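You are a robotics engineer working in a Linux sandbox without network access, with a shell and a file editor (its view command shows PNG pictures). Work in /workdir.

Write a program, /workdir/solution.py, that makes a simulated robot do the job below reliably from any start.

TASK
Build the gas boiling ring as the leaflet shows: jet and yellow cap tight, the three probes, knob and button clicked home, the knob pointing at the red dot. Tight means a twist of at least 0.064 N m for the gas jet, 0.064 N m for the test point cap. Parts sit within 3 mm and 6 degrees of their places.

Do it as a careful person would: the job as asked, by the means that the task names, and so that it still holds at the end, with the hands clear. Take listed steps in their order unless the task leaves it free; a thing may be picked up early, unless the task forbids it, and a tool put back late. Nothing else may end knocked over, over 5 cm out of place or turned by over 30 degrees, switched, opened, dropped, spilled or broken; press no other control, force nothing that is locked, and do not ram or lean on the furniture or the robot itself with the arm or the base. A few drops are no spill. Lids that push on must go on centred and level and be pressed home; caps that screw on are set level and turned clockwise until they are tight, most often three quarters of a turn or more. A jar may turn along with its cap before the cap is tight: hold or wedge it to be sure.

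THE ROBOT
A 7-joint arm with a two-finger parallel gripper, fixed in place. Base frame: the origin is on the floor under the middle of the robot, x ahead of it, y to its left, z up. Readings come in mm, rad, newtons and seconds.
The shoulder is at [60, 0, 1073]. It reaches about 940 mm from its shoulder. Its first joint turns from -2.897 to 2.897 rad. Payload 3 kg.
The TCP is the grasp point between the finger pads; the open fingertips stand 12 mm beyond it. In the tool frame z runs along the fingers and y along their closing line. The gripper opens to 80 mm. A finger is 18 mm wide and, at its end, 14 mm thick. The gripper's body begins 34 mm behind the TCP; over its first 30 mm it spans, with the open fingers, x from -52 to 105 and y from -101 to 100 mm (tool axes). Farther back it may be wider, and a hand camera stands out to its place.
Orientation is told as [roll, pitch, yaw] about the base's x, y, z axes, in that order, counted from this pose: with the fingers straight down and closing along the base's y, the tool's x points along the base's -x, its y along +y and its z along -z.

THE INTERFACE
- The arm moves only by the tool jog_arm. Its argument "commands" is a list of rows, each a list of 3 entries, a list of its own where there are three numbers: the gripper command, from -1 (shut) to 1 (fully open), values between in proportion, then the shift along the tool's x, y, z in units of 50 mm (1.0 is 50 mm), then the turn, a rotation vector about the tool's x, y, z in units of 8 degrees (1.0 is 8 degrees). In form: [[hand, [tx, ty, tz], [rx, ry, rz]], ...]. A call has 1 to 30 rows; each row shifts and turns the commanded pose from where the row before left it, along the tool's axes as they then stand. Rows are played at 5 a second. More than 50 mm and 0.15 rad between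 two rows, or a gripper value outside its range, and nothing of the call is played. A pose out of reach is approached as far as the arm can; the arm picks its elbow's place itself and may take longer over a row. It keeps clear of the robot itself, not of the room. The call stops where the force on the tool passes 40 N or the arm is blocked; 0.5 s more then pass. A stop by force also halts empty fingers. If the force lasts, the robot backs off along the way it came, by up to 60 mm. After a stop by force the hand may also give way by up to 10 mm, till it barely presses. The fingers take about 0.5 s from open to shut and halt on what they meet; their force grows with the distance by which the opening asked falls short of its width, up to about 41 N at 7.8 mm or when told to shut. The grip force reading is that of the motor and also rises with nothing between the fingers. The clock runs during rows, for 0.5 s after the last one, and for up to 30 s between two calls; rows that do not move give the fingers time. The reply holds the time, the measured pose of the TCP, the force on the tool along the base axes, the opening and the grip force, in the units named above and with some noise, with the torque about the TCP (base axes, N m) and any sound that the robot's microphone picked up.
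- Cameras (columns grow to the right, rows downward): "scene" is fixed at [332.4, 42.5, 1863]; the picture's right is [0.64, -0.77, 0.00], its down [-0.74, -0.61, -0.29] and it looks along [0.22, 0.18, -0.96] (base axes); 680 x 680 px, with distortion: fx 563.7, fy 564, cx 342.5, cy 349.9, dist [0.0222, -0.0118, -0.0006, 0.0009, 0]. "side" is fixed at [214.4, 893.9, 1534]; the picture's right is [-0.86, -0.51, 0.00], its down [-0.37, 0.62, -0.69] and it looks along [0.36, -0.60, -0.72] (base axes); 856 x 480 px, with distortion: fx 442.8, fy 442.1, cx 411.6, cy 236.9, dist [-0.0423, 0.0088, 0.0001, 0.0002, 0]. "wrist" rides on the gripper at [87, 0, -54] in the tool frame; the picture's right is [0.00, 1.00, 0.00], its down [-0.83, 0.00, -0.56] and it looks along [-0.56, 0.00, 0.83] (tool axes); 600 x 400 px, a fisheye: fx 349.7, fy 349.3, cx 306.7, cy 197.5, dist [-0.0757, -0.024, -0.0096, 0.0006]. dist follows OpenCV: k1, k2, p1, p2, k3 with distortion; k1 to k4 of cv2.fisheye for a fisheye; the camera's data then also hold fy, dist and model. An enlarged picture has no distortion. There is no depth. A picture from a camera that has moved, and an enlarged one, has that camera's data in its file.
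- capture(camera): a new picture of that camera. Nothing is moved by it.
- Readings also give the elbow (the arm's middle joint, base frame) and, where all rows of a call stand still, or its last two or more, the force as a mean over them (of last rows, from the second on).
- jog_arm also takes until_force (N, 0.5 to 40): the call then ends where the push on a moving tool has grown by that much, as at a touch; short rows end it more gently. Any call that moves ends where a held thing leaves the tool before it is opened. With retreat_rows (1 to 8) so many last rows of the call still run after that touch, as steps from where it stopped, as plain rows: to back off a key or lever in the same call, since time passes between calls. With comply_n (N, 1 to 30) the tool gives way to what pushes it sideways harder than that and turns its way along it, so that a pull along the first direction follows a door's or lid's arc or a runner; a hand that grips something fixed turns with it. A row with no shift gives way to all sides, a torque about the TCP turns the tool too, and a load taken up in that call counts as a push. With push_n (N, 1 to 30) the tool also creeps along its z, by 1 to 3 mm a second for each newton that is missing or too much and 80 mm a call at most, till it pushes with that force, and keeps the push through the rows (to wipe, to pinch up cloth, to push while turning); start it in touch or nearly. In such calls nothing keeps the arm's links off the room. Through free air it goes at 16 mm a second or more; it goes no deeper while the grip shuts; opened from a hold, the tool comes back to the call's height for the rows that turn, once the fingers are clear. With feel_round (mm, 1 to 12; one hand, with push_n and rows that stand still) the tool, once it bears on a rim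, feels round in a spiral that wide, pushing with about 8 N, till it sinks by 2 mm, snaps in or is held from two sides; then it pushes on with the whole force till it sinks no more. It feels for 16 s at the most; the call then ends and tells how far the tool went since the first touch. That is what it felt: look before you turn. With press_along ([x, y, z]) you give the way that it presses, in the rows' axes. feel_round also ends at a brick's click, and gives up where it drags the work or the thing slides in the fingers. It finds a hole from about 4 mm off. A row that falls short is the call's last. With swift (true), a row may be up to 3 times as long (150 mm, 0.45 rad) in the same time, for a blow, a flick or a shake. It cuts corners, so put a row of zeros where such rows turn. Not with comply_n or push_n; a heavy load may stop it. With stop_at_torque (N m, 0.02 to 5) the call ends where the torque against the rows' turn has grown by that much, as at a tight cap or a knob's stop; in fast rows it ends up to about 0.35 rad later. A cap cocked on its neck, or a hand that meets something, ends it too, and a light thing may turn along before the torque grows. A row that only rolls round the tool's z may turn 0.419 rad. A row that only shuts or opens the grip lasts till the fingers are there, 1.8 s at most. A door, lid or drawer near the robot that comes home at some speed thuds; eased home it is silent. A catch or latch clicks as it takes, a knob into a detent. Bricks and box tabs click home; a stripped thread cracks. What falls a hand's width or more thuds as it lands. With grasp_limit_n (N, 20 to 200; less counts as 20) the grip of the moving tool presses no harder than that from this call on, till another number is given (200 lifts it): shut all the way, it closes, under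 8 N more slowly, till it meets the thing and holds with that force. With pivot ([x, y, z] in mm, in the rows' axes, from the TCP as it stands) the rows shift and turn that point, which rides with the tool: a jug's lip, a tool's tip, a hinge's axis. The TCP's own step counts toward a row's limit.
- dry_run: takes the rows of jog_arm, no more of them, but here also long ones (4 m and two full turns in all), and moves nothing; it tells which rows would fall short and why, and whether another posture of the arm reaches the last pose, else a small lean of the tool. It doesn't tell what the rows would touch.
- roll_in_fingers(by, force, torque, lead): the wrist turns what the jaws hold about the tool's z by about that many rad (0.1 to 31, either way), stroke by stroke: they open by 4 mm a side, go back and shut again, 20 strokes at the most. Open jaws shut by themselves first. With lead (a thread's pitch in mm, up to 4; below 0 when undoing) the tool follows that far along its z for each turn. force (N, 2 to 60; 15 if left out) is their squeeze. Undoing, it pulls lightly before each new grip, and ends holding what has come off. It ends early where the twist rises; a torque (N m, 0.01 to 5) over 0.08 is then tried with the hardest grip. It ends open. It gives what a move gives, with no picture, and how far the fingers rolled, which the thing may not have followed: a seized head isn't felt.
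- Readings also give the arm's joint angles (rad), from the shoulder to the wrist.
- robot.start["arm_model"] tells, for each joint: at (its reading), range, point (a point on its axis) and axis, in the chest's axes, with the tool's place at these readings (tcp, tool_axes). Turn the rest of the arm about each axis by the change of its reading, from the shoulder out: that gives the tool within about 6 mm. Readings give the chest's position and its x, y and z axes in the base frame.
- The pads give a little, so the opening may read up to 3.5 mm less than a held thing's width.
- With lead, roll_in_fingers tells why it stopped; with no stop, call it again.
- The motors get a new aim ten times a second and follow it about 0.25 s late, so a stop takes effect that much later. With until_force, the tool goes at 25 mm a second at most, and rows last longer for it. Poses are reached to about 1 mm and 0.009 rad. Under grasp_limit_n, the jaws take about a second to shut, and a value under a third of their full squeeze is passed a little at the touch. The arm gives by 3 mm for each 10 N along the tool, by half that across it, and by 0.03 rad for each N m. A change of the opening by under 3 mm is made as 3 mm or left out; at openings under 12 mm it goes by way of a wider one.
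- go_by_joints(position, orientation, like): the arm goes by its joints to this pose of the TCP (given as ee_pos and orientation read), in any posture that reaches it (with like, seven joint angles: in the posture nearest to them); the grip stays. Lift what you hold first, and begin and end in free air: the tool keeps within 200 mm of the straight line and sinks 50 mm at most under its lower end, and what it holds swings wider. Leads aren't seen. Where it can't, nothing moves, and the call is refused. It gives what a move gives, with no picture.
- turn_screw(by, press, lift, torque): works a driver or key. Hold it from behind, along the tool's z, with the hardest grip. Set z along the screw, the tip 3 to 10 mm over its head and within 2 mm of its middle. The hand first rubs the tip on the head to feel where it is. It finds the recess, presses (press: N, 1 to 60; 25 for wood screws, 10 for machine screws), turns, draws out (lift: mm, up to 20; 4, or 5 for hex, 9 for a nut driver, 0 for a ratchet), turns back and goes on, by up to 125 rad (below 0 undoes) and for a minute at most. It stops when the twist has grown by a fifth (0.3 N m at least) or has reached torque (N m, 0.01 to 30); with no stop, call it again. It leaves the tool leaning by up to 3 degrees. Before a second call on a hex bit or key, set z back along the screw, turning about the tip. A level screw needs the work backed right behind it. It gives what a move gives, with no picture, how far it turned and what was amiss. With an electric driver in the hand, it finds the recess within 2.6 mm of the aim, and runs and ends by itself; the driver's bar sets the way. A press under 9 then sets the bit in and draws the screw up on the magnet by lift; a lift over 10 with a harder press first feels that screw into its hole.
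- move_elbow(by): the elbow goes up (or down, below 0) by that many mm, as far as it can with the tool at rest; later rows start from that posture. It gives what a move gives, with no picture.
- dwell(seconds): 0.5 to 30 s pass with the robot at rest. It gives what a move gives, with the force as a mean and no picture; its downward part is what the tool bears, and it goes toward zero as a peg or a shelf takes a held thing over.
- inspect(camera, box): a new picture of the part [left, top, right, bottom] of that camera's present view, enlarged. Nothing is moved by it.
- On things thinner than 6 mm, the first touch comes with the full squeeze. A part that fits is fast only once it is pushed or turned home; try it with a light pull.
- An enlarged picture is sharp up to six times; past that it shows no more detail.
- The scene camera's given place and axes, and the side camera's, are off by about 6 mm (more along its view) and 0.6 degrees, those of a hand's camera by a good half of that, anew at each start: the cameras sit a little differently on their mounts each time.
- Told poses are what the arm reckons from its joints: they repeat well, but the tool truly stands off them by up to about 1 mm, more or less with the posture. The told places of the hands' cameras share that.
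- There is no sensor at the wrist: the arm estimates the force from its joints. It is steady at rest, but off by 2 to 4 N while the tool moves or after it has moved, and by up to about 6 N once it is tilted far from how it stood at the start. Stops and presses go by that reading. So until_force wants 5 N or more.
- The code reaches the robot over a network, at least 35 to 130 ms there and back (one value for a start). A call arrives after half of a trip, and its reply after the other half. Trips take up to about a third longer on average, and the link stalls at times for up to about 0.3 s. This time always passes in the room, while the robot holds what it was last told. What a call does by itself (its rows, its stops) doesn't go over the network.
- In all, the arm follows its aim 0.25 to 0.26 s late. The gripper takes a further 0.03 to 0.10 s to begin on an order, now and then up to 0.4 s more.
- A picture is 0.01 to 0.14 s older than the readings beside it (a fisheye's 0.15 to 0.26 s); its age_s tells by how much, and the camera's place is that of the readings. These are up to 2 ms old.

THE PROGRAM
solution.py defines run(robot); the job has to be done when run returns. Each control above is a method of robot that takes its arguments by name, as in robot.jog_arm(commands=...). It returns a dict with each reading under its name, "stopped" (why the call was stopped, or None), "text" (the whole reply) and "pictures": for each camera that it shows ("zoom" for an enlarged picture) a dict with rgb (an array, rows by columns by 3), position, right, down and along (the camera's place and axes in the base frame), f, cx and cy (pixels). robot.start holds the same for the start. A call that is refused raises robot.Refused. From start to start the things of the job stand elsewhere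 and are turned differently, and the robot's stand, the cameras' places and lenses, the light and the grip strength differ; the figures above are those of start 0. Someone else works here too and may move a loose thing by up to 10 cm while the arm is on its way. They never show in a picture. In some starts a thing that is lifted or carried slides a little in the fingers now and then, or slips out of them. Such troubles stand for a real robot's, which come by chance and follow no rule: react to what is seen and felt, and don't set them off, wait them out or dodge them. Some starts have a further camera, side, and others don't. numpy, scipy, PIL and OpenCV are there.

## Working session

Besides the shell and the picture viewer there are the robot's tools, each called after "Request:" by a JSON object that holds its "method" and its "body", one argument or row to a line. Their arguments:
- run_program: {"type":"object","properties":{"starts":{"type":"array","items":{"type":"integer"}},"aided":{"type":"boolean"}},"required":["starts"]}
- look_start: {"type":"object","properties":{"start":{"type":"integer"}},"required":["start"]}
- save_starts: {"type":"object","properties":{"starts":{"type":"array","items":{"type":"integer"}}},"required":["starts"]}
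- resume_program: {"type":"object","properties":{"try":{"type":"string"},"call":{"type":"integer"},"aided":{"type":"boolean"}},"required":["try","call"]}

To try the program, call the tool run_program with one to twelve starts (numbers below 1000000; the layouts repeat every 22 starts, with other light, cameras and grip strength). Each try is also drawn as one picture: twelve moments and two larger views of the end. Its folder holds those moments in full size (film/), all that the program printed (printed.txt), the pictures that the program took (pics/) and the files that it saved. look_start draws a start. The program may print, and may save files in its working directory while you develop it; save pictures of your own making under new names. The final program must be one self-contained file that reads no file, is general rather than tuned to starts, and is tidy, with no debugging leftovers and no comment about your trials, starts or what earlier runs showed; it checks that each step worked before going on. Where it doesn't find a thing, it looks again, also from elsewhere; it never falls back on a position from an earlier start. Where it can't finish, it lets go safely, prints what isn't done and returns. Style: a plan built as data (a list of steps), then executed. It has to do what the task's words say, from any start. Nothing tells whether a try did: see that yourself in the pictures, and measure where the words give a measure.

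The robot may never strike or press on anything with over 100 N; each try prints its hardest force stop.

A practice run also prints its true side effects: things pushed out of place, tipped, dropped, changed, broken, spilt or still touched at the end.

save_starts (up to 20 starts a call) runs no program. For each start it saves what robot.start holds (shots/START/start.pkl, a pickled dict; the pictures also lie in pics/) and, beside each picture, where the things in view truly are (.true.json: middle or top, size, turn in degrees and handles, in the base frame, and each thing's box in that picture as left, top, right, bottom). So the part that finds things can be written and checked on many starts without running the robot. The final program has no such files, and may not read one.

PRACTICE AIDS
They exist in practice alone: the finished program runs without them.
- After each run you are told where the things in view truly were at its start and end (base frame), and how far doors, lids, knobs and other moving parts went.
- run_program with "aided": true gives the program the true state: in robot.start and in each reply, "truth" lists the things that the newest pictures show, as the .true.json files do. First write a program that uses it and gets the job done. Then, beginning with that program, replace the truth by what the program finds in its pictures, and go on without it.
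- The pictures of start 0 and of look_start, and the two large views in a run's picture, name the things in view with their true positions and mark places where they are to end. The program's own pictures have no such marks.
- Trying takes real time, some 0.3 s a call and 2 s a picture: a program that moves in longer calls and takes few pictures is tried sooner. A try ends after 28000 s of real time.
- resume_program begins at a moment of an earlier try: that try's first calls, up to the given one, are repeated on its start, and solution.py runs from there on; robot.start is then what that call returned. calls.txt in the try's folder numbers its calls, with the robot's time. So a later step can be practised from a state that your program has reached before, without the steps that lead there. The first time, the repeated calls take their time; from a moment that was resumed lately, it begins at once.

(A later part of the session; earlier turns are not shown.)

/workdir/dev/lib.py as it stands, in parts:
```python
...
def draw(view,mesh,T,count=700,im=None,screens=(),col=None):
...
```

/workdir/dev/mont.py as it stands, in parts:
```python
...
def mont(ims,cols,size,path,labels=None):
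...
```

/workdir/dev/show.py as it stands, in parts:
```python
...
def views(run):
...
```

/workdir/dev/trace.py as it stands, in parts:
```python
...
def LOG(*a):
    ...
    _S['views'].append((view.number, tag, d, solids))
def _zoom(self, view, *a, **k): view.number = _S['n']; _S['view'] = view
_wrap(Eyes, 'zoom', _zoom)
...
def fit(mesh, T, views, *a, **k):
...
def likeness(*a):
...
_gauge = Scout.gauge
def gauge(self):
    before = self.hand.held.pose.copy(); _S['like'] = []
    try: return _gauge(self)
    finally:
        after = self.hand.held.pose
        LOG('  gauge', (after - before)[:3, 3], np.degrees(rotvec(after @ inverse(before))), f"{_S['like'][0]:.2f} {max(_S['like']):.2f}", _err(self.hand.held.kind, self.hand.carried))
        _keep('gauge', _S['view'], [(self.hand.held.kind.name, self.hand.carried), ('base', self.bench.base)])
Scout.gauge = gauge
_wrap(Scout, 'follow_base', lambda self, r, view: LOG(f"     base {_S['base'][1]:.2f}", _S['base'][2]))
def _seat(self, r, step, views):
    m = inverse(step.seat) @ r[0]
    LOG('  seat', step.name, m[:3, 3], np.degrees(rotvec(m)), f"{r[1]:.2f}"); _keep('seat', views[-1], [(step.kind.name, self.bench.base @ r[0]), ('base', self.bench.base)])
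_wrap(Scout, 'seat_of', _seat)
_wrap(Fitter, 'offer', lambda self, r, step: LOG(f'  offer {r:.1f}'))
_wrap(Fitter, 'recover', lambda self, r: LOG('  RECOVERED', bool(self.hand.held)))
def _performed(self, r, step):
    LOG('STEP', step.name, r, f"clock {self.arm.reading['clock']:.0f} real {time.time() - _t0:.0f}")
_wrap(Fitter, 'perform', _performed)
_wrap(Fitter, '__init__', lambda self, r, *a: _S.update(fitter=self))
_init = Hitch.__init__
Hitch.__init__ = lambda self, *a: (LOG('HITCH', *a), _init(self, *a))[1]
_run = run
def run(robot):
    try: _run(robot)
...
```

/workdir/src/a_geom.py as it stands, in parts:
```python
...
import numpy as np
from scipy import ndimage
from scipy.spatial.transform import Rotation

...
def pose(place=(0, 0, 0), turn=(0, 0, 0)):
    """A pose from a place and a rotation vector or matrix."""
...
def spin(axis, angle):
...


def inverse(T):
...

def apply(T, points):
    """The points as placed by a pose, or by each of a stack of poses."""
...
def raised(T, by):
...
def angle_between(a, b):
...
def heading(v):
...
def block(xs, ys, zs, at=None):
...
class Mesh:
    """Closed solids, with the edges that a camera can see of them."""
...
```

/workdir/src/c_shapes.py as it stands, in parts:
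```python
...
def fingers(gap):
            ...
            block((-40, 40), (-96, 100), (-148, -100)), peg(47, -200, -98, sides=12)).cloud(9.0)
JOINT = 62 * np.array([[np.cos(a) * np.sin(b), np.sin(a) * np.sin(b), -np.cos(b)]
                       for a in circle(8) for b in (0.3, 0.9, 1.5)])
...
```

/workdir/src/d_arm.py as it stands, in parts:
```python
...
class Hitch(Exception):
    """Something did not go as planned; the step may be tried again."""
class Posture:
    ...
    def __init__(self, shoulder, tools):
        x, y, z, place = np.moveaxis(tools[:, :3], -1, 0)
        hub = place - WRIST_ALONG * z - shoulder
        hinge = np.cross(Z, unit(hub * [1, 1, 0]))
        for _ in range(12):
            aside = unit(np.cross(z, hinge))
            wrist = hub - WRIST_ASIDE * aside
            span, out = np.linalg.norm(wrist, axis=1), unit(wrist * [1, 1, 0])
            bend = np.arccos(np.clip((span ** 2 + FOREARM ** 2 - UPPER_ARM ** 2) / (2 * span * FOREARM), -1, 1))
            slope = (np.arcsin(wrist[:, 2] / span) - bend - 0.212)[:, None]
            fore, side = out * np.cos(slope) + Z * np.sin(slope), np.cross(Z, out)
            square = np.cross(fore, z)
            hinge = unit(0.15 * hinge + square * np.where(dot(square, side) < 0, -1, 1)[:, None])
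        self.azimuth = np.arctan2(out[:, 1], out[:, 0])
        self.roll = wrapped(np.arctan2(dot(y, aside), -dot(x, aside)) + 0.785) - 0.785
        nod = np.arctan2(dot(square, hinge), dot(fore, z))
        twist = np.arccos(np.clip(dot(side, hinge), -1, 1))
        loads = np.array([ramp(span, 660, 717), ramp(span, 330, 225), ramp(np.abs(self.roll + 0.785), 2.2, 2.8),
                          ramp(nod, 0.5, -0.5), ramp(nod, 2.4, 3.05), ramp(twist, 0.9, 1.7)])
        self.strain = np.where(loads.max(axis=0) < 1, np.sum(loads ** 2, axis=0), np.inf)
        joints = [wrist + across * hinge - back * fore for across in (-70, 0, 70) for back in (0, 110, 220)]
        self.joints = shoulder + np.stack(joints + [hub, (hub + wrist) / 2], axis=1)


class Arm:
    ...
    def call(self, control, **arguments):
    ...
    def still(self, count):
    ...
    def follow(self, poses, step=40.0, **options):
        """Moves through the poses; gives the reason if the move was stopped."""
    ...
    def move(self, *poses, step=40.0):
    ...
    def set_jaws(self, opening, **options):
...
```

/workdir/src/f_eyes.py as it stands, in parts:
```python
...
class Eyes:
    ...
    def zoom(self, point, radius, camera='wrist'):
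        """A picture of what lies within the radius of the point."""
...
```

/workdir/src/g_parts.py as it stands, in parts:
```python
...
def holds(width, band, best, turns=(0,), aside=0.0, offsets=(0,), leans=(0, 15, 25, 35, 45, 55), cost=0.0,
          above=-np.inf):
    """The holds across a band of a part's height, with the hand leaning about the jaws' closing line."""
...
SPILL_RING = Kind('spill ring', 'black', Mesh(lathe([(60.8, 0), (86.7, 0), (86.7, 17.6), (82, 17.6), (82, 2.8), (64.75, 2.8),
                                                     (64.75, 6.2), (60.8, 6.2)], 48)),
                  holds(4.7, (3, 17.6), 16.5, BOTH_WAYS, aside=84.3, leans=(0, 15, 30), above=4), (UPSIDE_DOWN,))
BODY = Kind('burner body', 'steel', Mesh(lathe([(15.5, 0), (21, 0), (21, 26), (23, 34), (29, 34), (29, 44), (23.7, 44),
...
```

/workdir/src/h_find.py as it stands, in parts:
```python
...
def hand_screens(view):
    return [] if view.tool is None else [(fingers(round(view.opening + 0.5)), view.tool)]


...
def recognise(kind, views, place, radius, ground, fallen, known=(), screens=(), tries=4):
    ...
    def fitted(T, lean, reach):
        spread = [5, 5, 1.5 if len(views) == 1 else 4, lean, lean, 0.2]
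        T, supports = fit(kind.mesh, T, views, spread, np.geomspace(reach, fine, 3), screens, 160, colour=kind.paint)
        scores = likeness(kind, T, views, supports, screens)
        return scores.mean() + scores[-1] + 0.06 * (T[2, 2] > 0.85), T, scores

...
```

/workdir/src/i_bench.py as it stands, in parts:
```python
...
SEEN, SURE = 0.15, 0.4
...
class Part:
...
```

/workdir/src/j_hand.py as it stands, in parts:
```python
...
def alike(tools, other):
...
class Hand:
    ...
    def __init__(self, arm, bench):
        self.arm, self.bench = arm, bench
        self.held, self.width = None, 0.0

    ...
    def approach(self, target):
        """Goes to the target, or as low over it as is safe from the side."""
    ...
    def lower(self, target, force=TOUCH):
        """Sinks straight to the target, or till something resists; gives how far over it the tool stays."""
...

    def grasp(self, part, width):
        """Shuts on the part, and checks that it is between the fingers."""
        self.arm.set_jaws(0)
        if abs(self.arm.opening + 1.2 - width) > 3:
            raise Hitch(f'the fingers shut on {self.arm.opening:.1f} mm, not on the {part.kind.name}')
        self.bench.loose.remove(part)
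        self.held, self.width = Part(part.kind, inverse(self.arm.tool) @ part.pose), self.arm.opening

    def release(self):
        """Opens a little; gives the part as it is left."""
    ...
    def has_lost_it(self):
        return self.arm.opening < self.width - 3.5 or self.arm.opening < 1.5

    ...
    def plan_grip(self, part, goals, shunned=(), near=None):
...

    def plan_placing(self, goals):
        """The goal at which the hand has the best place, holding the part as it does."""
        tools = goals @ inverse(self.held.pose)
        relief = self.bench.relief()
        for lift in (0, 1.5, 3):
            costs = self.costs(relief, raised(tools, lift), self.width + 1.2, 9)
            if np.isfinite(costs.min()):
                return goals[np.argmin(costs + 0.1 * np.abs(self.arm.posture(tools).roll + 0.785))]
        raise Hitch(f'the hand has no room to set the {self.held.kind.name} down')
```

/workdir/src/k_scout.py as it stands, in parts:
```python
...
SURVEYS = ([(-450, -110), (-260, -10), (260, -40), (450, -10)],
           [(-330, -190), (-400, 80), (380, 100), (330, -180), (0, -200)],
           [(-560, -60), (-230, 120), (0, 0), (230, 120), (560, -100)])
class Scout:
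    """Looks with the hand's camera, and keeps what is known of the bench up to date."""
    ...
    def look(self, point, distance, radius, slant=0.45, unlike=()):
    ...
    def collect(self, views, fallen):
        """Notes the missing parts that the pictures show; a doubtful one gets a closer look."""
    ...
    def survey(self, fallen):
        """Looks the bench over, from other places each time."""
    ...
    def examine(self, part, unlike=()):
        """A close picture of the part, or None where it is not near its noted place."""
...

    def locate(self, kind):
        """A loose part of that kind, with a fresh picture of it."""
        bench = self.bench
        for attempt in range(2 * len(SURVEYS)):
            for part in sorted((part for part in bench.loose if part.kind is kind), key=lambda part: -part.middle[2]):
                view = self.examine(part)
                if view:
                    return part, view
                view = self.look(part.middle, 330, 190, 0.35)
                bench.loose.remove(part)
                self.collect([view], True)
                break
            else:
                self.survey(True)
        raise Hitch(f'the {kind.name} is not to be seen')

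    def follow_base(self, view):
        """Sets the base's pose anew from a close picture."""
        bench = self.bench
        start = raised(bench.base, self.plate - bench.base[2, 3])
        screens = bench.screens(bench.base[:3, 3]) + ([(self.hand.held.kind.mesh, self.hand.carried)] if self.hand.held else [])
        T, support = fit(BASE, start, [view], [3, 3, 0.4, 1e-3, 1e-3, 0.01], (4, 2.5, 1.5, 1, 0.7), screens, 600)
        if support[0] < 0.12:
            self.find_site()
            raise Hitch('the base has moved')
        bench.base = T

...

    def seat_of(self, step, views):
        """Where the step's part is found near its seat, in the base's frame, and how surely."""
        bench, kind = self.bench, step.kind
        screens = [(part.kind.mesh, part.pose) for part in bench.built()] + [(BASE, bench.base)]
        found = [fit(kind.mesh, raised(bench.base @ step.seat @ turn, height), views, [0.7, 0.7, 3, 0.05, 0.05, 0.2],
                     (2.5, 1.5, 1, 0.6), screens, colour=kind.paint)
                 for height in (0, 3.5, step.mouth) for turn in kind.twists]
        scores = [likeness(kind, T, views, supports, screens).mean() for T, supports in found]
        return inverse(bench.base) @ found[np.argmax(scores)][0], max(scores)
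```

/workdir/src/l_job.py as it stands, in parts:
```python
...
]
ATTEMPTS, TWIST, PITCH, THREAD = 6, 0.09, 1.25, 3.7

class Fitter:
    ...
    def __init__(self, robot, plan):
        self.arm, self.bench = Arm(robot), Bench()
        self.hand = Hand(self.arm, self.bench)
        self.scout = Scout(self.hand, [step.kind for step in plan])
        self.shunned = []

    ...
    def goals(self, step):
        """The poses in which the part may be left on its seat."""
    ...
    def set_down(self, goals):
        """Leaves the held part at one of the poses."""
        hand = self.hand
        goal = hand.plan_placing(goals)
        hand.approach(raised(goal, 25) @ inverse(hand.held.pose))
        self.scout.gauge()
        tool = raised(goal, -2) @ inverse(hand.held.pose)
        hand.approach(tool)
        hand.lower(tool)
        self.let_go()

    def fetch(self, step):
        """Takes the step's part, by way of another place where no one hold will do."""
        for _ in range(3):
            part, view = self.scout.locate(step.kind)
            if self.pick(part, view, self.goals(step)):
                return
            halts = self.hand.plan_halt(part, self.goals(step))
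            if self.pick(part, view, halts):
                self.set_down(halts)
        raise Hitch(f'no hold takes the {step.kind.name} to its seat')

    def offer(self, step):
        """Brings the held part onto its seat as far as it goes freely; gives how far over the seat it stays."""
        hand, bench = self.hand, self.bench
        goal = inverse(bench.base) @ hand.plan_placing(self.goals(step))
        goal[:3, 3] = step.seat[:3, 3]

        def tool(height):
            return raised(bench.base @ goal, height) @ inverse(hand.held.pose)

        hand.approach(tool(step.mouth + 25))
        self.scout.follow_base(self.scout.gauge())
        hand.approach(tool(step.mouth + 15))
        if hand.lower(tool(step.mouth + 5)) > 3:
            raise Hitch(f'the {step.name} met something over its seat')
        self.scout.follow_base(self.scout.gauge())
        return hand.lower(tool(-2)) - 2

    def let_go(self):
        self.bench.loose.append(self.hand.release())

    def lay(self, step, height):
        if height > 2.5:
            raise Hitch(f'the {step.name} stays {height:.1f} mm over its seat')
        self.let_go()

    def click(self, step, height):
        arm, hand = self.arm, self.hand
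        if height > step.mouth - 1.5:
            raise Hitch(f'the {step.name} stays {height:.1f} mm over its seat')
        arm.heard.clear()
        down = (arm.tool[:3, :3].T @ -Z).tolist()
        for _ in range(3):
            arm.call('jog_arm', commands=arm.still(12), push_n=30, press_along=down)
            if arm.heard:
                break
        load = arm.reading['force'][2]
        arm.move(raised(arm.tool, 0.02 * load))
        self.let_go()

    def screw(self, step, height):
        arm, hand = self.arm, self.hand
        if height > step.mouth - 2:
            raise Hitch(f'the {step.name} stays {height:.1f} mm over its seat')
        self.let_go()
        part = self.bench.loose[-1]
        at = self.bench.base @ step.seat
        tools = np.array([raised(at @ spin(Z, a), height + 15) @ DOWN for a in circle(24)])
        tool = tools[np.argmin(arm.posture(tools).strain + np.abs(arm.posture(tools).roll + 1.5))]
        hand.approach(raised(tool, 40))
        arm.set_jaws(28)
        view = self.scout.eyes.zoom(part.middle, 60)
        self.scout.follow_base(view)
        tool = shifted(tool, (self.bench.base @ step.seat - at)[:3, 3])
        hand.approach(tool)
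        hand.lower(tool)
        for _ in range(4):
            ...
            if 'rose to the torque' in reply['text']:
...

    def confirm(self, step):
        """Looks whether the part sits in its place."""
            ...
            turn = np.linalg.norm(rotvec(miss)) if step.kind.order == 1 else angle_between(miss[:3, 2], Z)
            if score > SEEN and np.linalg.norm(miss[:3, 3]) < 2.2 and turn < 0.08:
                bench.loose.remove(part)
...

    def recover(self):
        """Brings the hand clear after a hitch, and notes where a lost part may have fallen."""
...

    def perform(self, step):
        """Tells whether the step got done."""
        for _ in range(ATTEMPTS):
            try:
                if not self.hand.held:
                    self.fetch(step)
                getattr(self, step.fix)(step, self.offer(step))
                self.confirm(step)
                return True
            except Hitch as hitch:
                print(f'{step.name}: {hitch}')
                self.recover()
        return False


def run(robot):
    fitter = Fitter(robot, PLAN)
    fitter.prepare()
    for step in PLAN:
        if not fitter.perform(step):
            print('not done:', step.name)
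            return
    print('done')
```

View /workdir/v/a.png

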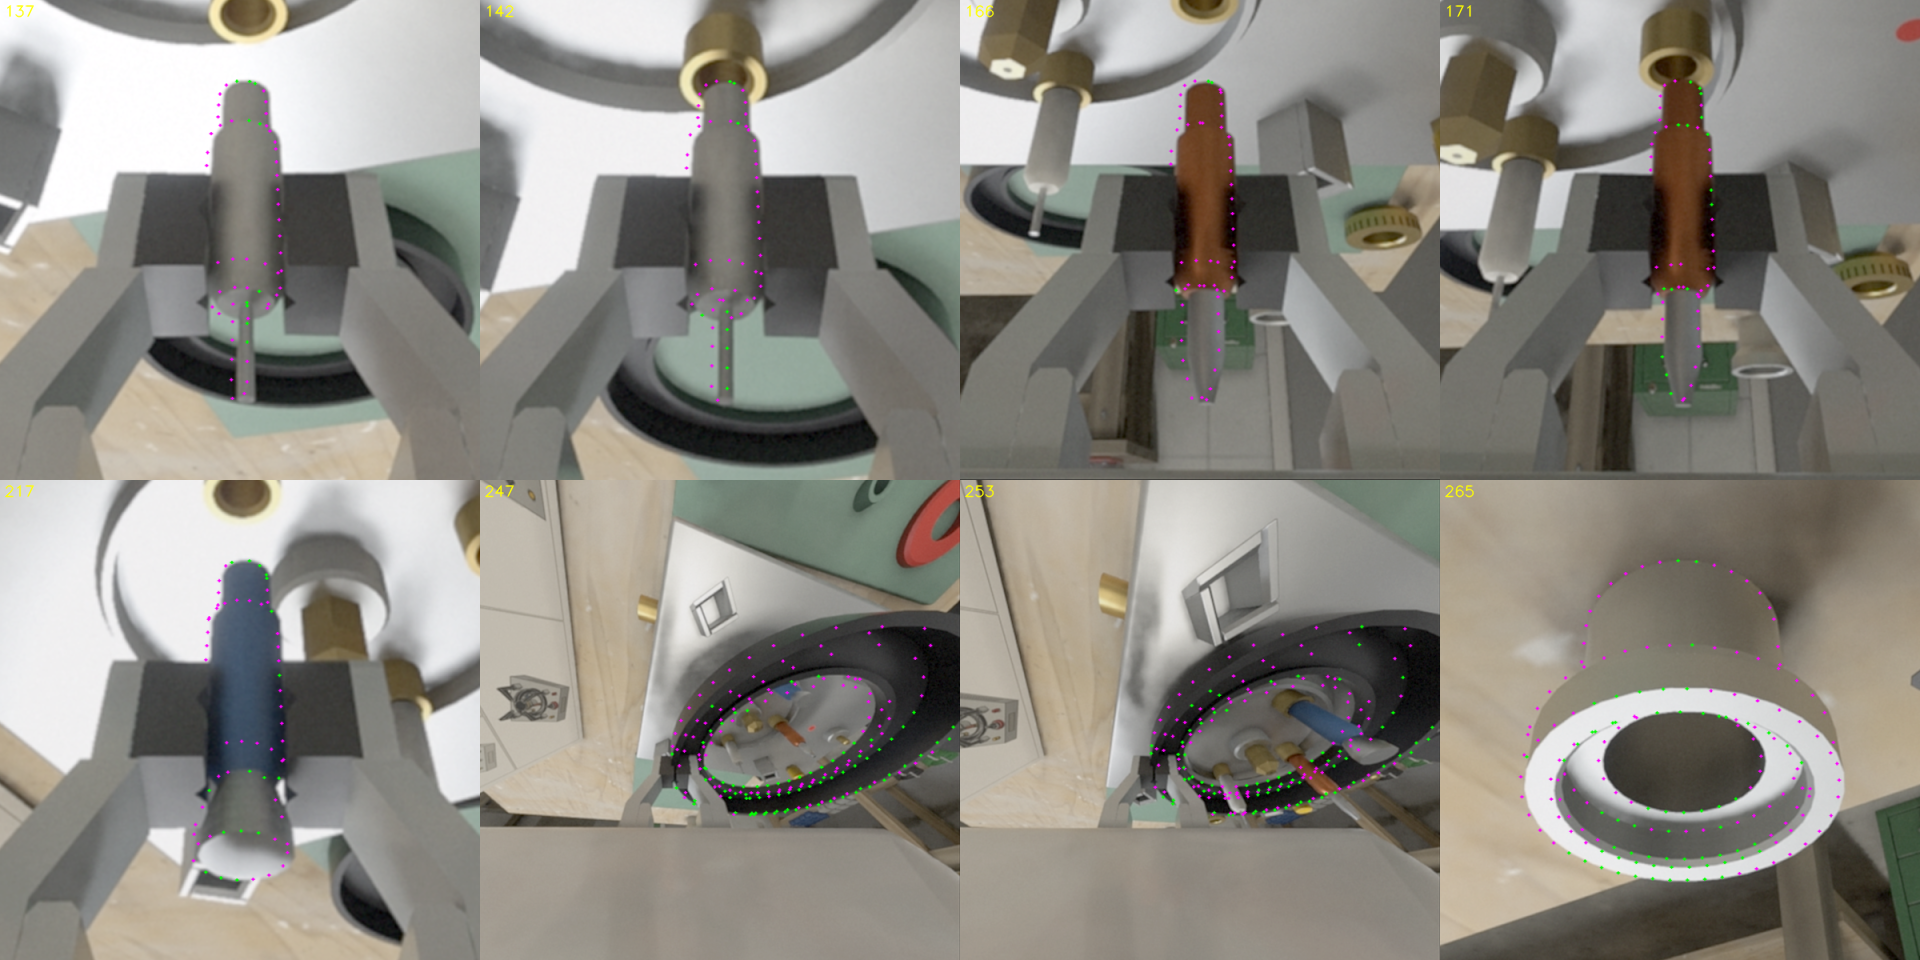

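```bash
cd /workdir && python - <<'E'
def sub(path,a,b):
    s=open(path).read(); assert s.count(a)==1,(path,a,s.count(a)); open(path,'w').write(s.replace(a,b))
def cut(path,a,b,new):
    s=open(path).read(); i=s.index(a); j=s.index(b,i) if b else len(s); open(path,'w').write(s[:i]+new+s[j:])
sub('src/a_geom.py','from scipy import ndimage\n','from scipy import ndimage, optimize\n')
sub('src/c_shapes.py','JOINT = 62','PALM_FACE = Mesh(block((-53, 18), (-101, 100), (-36, -34)))\nJOINT = 62')
sub('src/h_find.py',"[(fingers(round(view.opening + 0.5)), view.tool)]","[(fingers(round(view.opening + 0.5)), view.tool), (PALM_FACE, view.tool)]")
sub('src/d_arm.py','2.2, 2.8)','2.1, 2.72)')
sub('src/g_parts.py','above=4)','above=7.4)')
sub('src/g_parts.py','holds(4.7, (3, 17.6), 16.5,','holds(4.2, (3, 17.6), 19.5,')
sub('src/h_find.py','''        T, supports = fit(kind.mesh, T, views, spread, np.geomspace(reach, fine, 3), screens, 160, colour=kind.paint)
''','''        T, supports = fit(kind.mesh, T, views, spread, np.geomspace(reach, fine * len(views[-2:]), 3), screens, 160,
                          colour=kind.paint)
        if len(views) > 1:
            frame = pose(apply(T, kind.mesh.middle), view.camera[:3, :3])
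            T, supports[-1:] = fit(kind.mesh, T, [view], [1, 1, 0.1, 0.01, 0.01, 0.01], (1.5, fine), screens, 160, frame, kind.paint)
''')
p='src/k_scout.py'
cut(p,'    def gauge','    def seat_of','''    def gauge(self):
        """Measures how the part sits in the fingers, where it may have sunk or swung; gives the picture."""
        held = self.hand.held
        kind, wide = held.kind, held.kind is SPILL_RING
        view = self.eyes.zoom(self.hand.arm.tool[:3, 3] + 0.3 * (self.hand.carried - self.hand.arm.tool)[:3, 3], 100)
        frame = pose(view.tool[:3, 3], heading(view.tool[:3, 0:2] @ [0, 1]) * Z) @ spin(Z, -np.pi / 2)
        spread = [0.25, 0.7, 2.5, 0.08 if wide else 0.02, 0.1, 0.1]
        before, best = inverse(frame) @ view.tool @ held.pose, (0.0, None)
        for sinks, swings in (((0, 3, -2), (0, 0.15, -0.15)), ((0, 4, 8, 12), np.arange(-1.35, 1.4, 0.3))):
            turns = [spin(Z, angle) for angle in (0, -0.07, 0.07, -0.14, 0.14)[:5 if wide else 1]]
            for sink, angle, turn, twist in itertools.product(sinks, swings, turns, kind.twists):
                start = frame @ pose(-sink * Z, angle * Y) @ turn @ before @ twist
                T, support = fit(kind.mesh, start, [view], spread, (3, 1.8, 1, 0.6), frame=frame, colour=kind.paint)
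                score = likeness(kind, T, [view], support)[0] - 0.005 * abs(sink) - 0.1 * abs(angle)
                best = max(best, (score, T), key=lambda pair: pair[0])
            if best[0] > 2 * SEEN:
                break
        if best[0] < 0.7 * SEEN:
            raise Hitch(f'the {kind.name} is not seen in the fingers')
        held.pose = inverse(view.tool) @ best[1]
        return view

''')
sub(p,"heading(view.tool[:3, 0:2] @ [0, 1]) * Z) @ spin(Z, -np.pi / 2)","(heading(view.tool[:3, 1]) - np.pi / 2) * Z)")
cut(p,'    def locate','    def follow_base','''    def locate(self, kind, choose):
        """The loose part of that kind that the function chooses, with a fresh picture of it."""
        bench = self.bench
        for _ in range(2 * len(SURVEYS) + 1):
            parts = [part for part in bench.loose if part.kind is kind]
            if not parts:
                self.survey(True)
                continue
            part = choose(parts)
            view = self.examine(part)
            if view:
                return part, view
            view = self.look(part.middle, 330, 190, 0.35)
            bench.loose.remove(part)
            self.collect([view], True)
        raise Hitch(f'the {kind.name} is not to be seen')

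''')
p='src/j_hand.py'
sub(p,"self.held, self.width = None, 0.0","self.held, self.width, self.origin = None, 0.0, None")
sub(p,"- width) > 3:","- width) > 2.5 + 0.04 * width or self.arm.opening < 1:")
sub(p,"        self.bench.loose.remove(part)\n","        self.bench.loose.remove(part)\n        self.origin = part.pose\n")
sub(p,"self.arm.opening < 1.5","self.arm.opening < 1")
sub(p,"def plan_placing(self, goals):","def plan_placing(self, goals, shunned=()):")
sub(p,"return goals[np.argmin(costs + 0.1","costs += sum(2 * alike(tools, other) for other in shunned)\n                return goals[np.argmin(costs + 0.1")
p='src/l_job.py'
sub(p,"self.shunned = []","self.plan, self.shunned = plan, []")
sub(p,'''    def fetch(self, step):''','''    def choose(self, step, parts):
        """The one of like parts that suits this step, and leaves those that suit the later ones."""
        seat = apply(self.bench.base @ step.seat, step.kind.mesh.middle)
        nearest = min(parts, key=lambda part: np.linalg.norm(part.middle - seat))
        if len(parts) == 1 or np.linalg.norm(nearest.middle - seat) < 60:
            return nearest
        steps = [other for other in self.plan[self.plan.index(step):] if other.kind is step.kind][:len(parts)]
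        costs = [[min(self.hand.plan_grip(part, self.goals(other)).cost, 50) for part in parts] for other in steps]
        return parts[optimize.linear_sum_assignment(costs)[1][0]]

    def fetch(self, step):''')
sub(p,"self.scout.locate(step.kind)","self.scout.locate(step.kind, functools.partial(self.choose, step))")
cut(p,'    def offer','    def screw','''    def offer(self, step):
        """Brings the held part onto its seat as far as it goes freely; gives how far over the seat it stays."""
        arm, hand, bench = self.arm, self.hand, self.bench
        goal = hand.plan_placing(self.goals(step), self.shunned)
        self.shunned.append(goal @ inverse(hand.held.pose))
        goal = pose(step.seat[:3, 3], (inverse(bench.base) @ goal)[:3, :3])

        def tool(height):
            return raised(bench.base @ goal, height) @ inverse(hand.held.pose)

        hand.approach(tool(step.mouth + 25))
        self.scout.follow_base(self.scout.gauge())
        hand.approach(tool(step.mouth + 15))
        if hand.lower(tool(step.mouth + 5)) > 3:
            raise Hitch(f'the {step.name} met something over its seat')
        self.scout.follow_base(self.scout.gauge())
        height = hand.lower(tool(-2)) - 2
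        if step.mouth + 3 > height > step.mouth - 2.5:
            hand.press(8, feel_round=4)
            height = (arm.tool - tool(0))[2, 3]
        if height > (2.5 if step.fix == 'lay' else step.mouth - 2.5):
            raise Hitch(f'the {step.name} stays {height:.1f} mm over its seat')
        return height

    def let_go(self):
        self.bench.loose.append(self.hand.release())

    def lay(self, step, height):
        self.let_go()

    def click(self, step, height):
        """Presses the part home; if it doesn't click, lets it settle and presses again, harder."""
        arm, hand = self.arm, self.hand
        for attempt in range(3):
            if attempt:
                arm.set_jaws(hand.width + 9)
                arm.set_jaws(0)
            hand.press(30, harder=attempt > 0)
            if arm.heard:
                return self.let_go()
        raise Hitch(f'the {step.name} does not click')

''')
sub(p,'''        if height > step.mouth - 2:
            raise Hitch(f'the {step.name} stays {height:.1f} mm over its seat')
        self.let_go()
        part =''','''        self.let_go()
        part =''')
sub(p,"        self.shunned.append(goal @ inverse(hand.held.pose))\n","        self.shunned.append(goal @ inverse(hand.held.pose))\n        arm.heard.clear()\n")
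sub(p,"np.linalg.norm(miss[:3, 3]) < 2.2 and turn < 0.08","np.linalg.norm(miss[:2, 3]) < 2.2 and -4 < miss[2, 3] < 2 and turn < 0.08")
cut(p,'    def perform','def run','''    def perform(self, step):
        """Tells whether the step got done."""
        hand, offers = self.hand, 0
        self.shunned = []
        for _ in range(ATTEMPTS):
            try:
                if hand.held and offers >= 3:
                    self.set_down(hand.origin[None])
                if not hand.held:
                    offers = 0
                    self.fetch(step)
                offers += 1
                getattr(self, step.fix)(step, self.offer(step))
                self.confirm(step)
                return True
            except Hitch as hitch:
                print(f'{step.name}: {hitch}')
                self.recover()
        return False


''')
sub(p,'ATTEMPTS, TWIST, PITCH, THREAD = 6,','ATTEMPTS, TWIST, PITCH, THREAD = 8,')
sub('src/j_hand.py','''    def grasp(self''','''    def press(self, force, harder=False, **options):
        """Presses straight down till something clicks or the time is up, and takes the load off again."""
        arm = self.arm
        down = (arm.tool[:3, :3].T @ -Z).tolist()
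        for _ in range(1 if options else 2):
            if not arm.heard:
                arm.call('jog_arm', commands=arm.still(12), push_n=force, press_along=down, **options)
        if harder and not arm.heard:
            arm.follow([raised(arm.tool, -2)], 0.5, until_force=6)
        if arm.reading['force'][2] > 12:
            arm.move(raised(arm.tool, 0.02 * arm.reading['force'][2]))

    def grasp(self''')
sub('dev/trace.py',"view.number = _S['n']; _S['view'] = view","view.number = _S['n']; _S['view'] = view; d = view.tool is not None and (view.tool - self.arm.tool)[:3, 3]; np.abs(d).max() > 0.35 and LOG('   stale', d)")
sub('dev/trace.py',"""f"{_S['like'][0]:.2f} {max(_S['like']):.2f}\"""","""f"{_S['like'][0]:.2f} {max(_S['like']):.2f} n{len(_S['like'])}\"""")
E
cat > dev/t8.py <<'E'
from show import *
KK={k.name:k for k in list(globals().values()) if isinstance(k,Kind)}
V={n:(v,s) for n,t,v,s in views('runs/018_start3')}
class O: pass
ims=[]
for n,prior in ((137,134),(247,0),(253,0)):
    v,s=V[n]; name,T=s[0]
    sc=Scout.__new__(Scout); sc.hand=O(); sc.hand.held=Part(KK[name],inverse(v.tool)@T); sc.hand.carried=T; sc.hand.arm=O(); sc.hand.arm.tool=v.tool; sc.eyes=O(); sc.eyes.zoom=lambda *a:v
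    t=time.time(); sc.gauge(); T2=v.tool@sc.hand.held.pose
    print(n,(T2-T)[:3,3],np.degrees(angle_between(T2[:3,2],Z)),time.time()-t); ims.append(draw(v,KK[name].mesh,T2,300,screens=hand_screens(v)))
mont(ims,3,600,'v/a.png')
E
python dev/t8.py; python dev/build.py dev/trace.py; grep -A12 "^1 \|^2 " runs/018_start3/calls.txt | head -3; cat runs/018_start3/pics/002_zoom.json
```

```text
137 [-0.73  0.37  0.1 ] 1.6791607590230662 0.17001676559448242
247 [ 1.65 -4.41  0.28] 0.6050860795526175 1.0661547183990479
253 [ 1.76 -4.61  0.17] 1.609194412551848 1.0829486846923828
1776 lines
1 2.5 s jog_arm
2 2.6 s inspect
3 8.6 s jog_arm
{"position": [494.2, -95.3, 1336.6], "right": [-0.4976, 0.8674, 0.001], "down": [0.8149, 0.467, 0.3433], "along": [0.2974, 0.1716, -0.9392], "f": 404.9, "cx": 300.2, "cy": 301.0, "age_s": 0.211}
```

View /workdir/v/a.png

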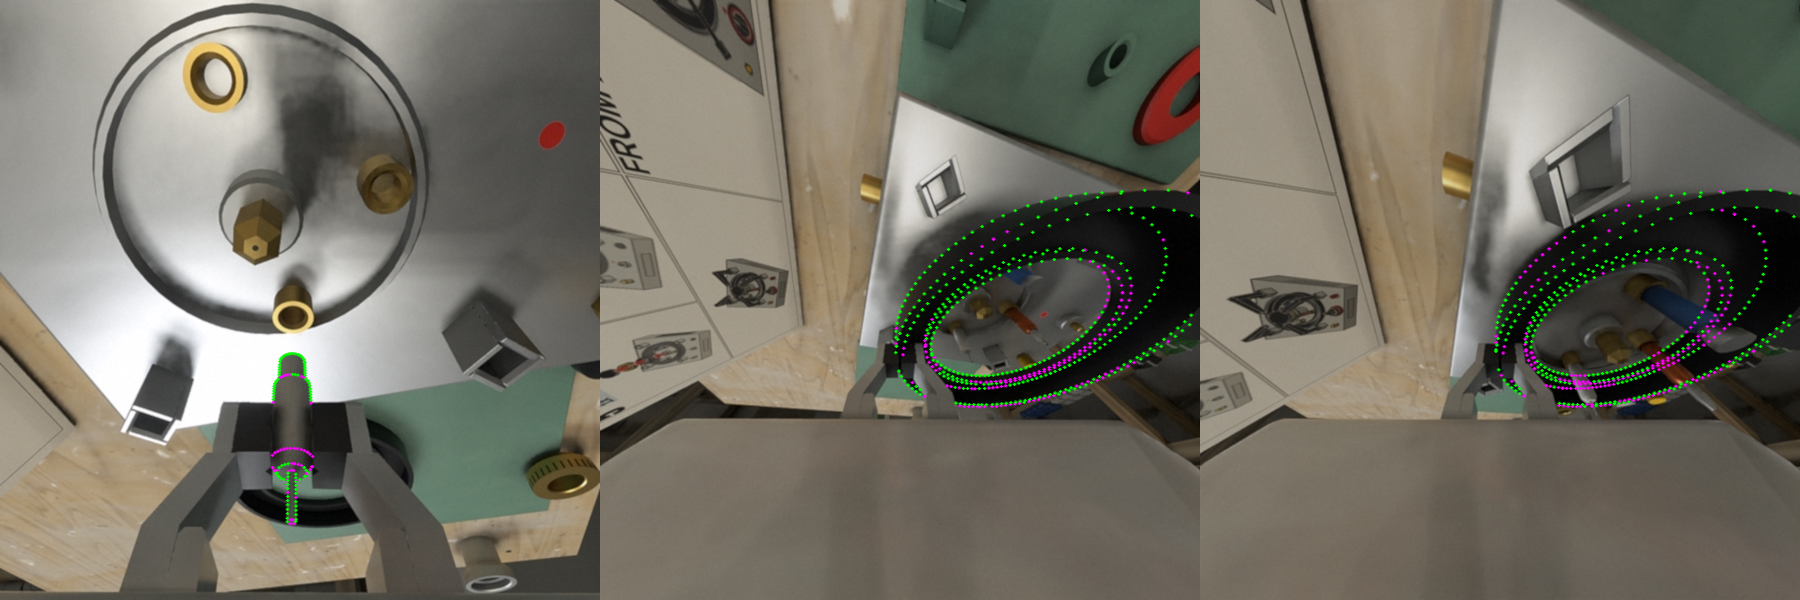

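```bash
cd /workdir && ls && wc -l src/*.py solution.py && cat src/l_job.py
```

```text
dev
pics
runs
shots
solution.py
src
start0
v
   217 src/a_geom.py
   158 src/b_fit.py
    49 src/c_shapes.py
   117 src/d_arm.py
    66 src/e_relief.py
    52 src/f_eyes.py
   111 src/g_parts.py
   172 src/h_find.py
   167 src/i_bench.py
   183 src/j_hand.py
   148 src/k_scout.py
   235 src/l_job.py
  1775 solution.py
  3450 total


# ---------------------------------------------------------------- the job

@dataclass(eq=False)
class Step:
    """A part, its seat in the base's frame, how far over the seat it first meets the base, and what makes it fast."""
    name: str
    kind: Kind
    seat: np.ndarray
    mouth: float
    fix: str


PLAN = [
    Step('gas jet', JET, spot(0, 0, 12.1), 8.7, 'screw'),
    Step('test point cap', YELLOW_CAP, spot(*TEST_POINT, 4.8), 9, 'screw'),
    Step('igniter', IGNITER, spot(*PROBE_SEATS['left']), 12, 'click'),
    Step('thermocouple', THERMOCOUPLE, spot(*PROBE_SEATS['front']), 12, 'click'),
    Step('pilot burner', PILOT, spot(*PROBE_SEATS['right']), 12, 'click'),
    Step('spill ring', SPILL_RING, spot(0, 0), 7.9, 'lay'),
    Step('burner body', BODY, spot(0, 0), 12.1, 'lay'),
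    Step('flame ring', FLAME_RING, spot(0, 0, 37), 7, 'lay'),
    Step('burner cap', BURNER_CAP, spot(0, 0, 50.3), 5.7, 'lay'),
    *[Step(f'pan rest {number}', PAN_REST, corner, 25.9, 'lay') for number, corner in enumerate(CORNERS, 1)],
    Step('knob bezel', BEZEL, spot(*SPINDLE), 8.5, 'lay'),
    Step('gas knob', KNOB, spot(*SPINDLE, 8.5), 9.3, 'click'),
    Step('spark button', BUTTON, spot(*STEM, 3.8), 7.9, 'click'),
]
ATTEMPTS, TWIST, PITCH, THREAD = 8, 0.09, 1.25, 3.7


class Fitter:
    """Carries out the steps of a plan."""

    def __init__(self, robot, plan):
        self.arm, self.bench = Arm(robot), Bench()
        self.hand = Hand(self.arm, self.bench)
        self.scout = Scout(self.hand, [step.kind for step in plan])
        self.plan, self.shunned = plan, []

    def prepare(self):
        self.scout.find_site()
        self.arm.set_jaws(80)
        self.scout.survey(False)
        if self.scout.missing():
            self.scout.survey(True)

    def goals(self, step):
        """The poses in which the part may be left on its seat."""
        turns = np.array([spin(Z, angle) for angle in circle(1 if step.kind.order == 1 else 24)])
        return raised(self.bench.base @ step.seat @ turns, THREAD * (step.fix == 'screw'))

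    def pick(self, part, view, goals):
        """Takes the part with a hold that suits one of the goals; tells whether there is such a hold."""
        arm, hand = self.arm, self.hand
        tool, views = None, [view]
        for _ in range(4):
            grip = hand.plan_grip(part, goals, self.shunned, tool)
            if np.isinf(grip.cost):
                return False
            if tool is not None and alike(grip.tool, tool):
                break
            tool = grip.tool
            hand.approach(raised(tool @ pose(-45 * Z), 10))
            arm.set_jaws(grip.width + 16)
            views.append(self.scout.eyes.zoom(part.middle, 22 + 0.6 * part.kind.mesh.size))
            if not self.scout.refine(part, views, 8):
                raise Hitch(f'the {part.kind.name} is no longer where it was seen')
        self.shunned.append(grip.tool)
        hand.approach(grip.tool)
        gap = hand.lower(grip.tool)
        if gap > 3:
            raise Hitch(f'the fingers met something {gap:.0f} mm over the {part.kind.name}')
        hand.grasp(part, grip.width)
        hand.rise(8)
        return True

    def set_down(self, goals):
        """Leaves the held part at one of the poses."""
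        hand = self.hand
        goal = hand.plan_placing(goals)
        hand.approach(raised(goal, 25) @ inverse(hand.held.pose))
        self.scout.gauge()
        tool = raised(goal, -2) @ inverse(hand.held.pose)
        hand.approach(tool)
        hand.lower(tool)
        self.let_go()

    def choose(self, step, parts):
        """The one of like parts that suits this step, and leaves those that suit the later ones."""
        seat = apply(self.bench.base @ step.seat, step.kind.mesh.middle)
        nearest = min(parts, key=lambda part: np.linalg.norm(part.middle - seat))
        if len(parts) == 1 or np.linalg.norm(nearest.middle - seat) < 60:
            return nearest
        steps = [other for other in self.plan[self.plan.index(step):] if other.kind is step.kind][:len(parts)]
        costs = [[min(self.hand.plan_grip(part, self.goals(other)).cost, 50) for part in parts] for other in steps]
        return parts[optimize.linear_sum_assignment(costs)[1][0]]

    def fetch(self, step):
        """Takes the step's part, by way of another place where no one hold will do."""
        for _ in range(3):
            part, view = self.scout.locate(step.kind, functools.partial(self.choose, step))
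            if self.pick(part, view, self.goals(step)):
                return
            halts = self.hand.plan_halt(part, self.goals(step))
            if self.pick(part, view, halts):
                self.set_down(halts)
        raise Hitch(f'no hold takes the {step.kind.name} to its seat')

    def offer(self, step):
        """Brings the held part onto its seat as far as it goes freely; gives how far over the seat it stays."""
        arm, hand, bench = self.arm, self.hand, self.bench
        goal = hand.plan_placing(self.goals(step), self.shunned)
        self.shunned.append(goal @ inverse(hand.held.pose))
        arm.heard.clear()
        goal = pose(step.seat[:3, 3], (inverse(bench.base) @ goal)[:3, :3])

        def tool(height):
            return raised(bench.base @ goal, height) @ inverse(hand.held.pose)

        hand.approach(tool(step.mouth + 25))
        self.scout.follow_base(self.scout.gauge())
        hand.approach(tool(step.mouth + 15))
        if hand.lower(tool(step.mouth + 5)) > 3:
            raise Hitch(f'the {step.name} met something over its seat')
        self.scout.follow_base(self.scout.gauge())
        height = hand.lower(tool(-2)) - 2
        if step.mouth + 3 > height > step.mouth - 2.5:
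            hand.press(8, feel_round=4)
            height = (arm.tool - tool(0))[2, 3]
        if height > (2.5 if step.fix == 'lay' else step.mouth - 2.5):
            raise Hitch(f'the {step.name} stays {height:.1f} mm over its seat')
        return height

    def let_go(self):
        self.bench.loose.append(self.hand.release())

    def lay(self, step, height):
        self.let_go()

    def click(self, step, height):
        """Presses the part home; if it doesn't click, lets it settle and presses again, harder."""
        arm, hand = self.arm, self.hand
        for attempt in range(3):
            if attempt:
                arm.set_jaws(hand.width + 9)
                arm.set_jaws(0)
            hand.press(30, harder=attempt > 0)
            if arm.heard:
                return self.let_go()
        raise Hitch(f'the {step.name} does not click')

    def screw(self, step, height):
        arm, hand = self.arm, self.hand
        self.let_go()
        part = self.bench.loose[-1]
        at = self.bench.base @ step.seat
        tools = np.array([raised(at @ spin(Z, a), height + 15) @ DOWN for a in circle(24)])
        tool = tools[np.argmin(arm.posture(tools).strain + np.abs(arm.posture(tools).roll + 1.5))]
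        hand.approach(raised(tool, 40))
        arm.set_jaws(28)
        view = self.scout.eyes.zoom(part.middle, 60)
        self.scout.follow_base(view)
        tool = shifted(tool, (self.bench.base @ step.seat - at)[:3, 3])
        hand.approach(tool)
        hand.lower(tool)
        for _ in range(4):
            reply = arm.call('roll_in_fingers', by=25, force=20, torque=TWIST, lead=PITCH)
            if 'rose to the torque' in reply['text']:
                break
        else:
            raise Hitch(f'the {step.name} does not get tight')

    def confirm(self, step):
        """Looks whether the part sits in its place."""
        bench, scout = self.bench, self.scout
        part = bench.loose[-1]
        self.hand.rise(60)
        views = [scout.eyes.zoom(part.middle, 55 + 0.4 * step.kind.mesh.size)]
        scout.follow_base(views[0])
        for attempt in range(2):
            at, score = scout.seat_of(step, views)
            miss = inverse(step.seat) @ at
            turn = np.linalg.norm(rotvec(miss)) if step.kind.order == 1 else angle_between(miss[:3, 2], Z)
            if score > SEEN and np.linalg.norm(miss[:2, 3]) < 2.2 and -4 < miss[2, 3] < 2 and turn < 0.08:
                bench.loose.remove(part)
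                bench.fitted[step] = at
                return
            if not attempt:
                views.append(scout.look(part.middle, 190, 60 + 0.4 * step.kind.mesh.size, 0.7, views))
        if score > SEEN:
            part.pose = bench.base @ at
        raise Hitch(f'the {step.name} does not sit right')

    def recover(self):
        """Brings the hand clear after a hitch, and notes where a lost part may have fallen."""
        hand = self.hand
        if hand.held and hand.has_lost_it():
            part = hand.release()
            part.pose = resting(part.kind, np.eye(4), part.middle, self.bench.ground)
            self.bench.loose.append(part)
        elif not hand.held:
            self.arm.set_jaws(self.arm.opening + 9)
        hand.rise(20)

    def perform(self, step):
        """Tells whether the step got done."""
        hand, offers = self.hand, 0
        self.shunned = []
        for _ in range(ATTEMPTS):
            try:
                if hand.held and offers >= 3:
                    self.set_down(hand.origin[None])
                if not hand.held:
                    offers = 0
                    self.fetch(step)
                offers += 1
                getattr(self, step.fix)(step, self.offer(step))
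                self.confirm(step)
                return True
            except Hitch as hitch:
                print(f'{step.name}: {hitch}')
                self.recover()
        return False


def run(robot):
    fitter = Fitter(robot, PLAN)
    fitter.prepare()
    for step in PLAN:
        if not fitter.perform(step):
            print('not done:', step.name)
            return
    print('done')
```

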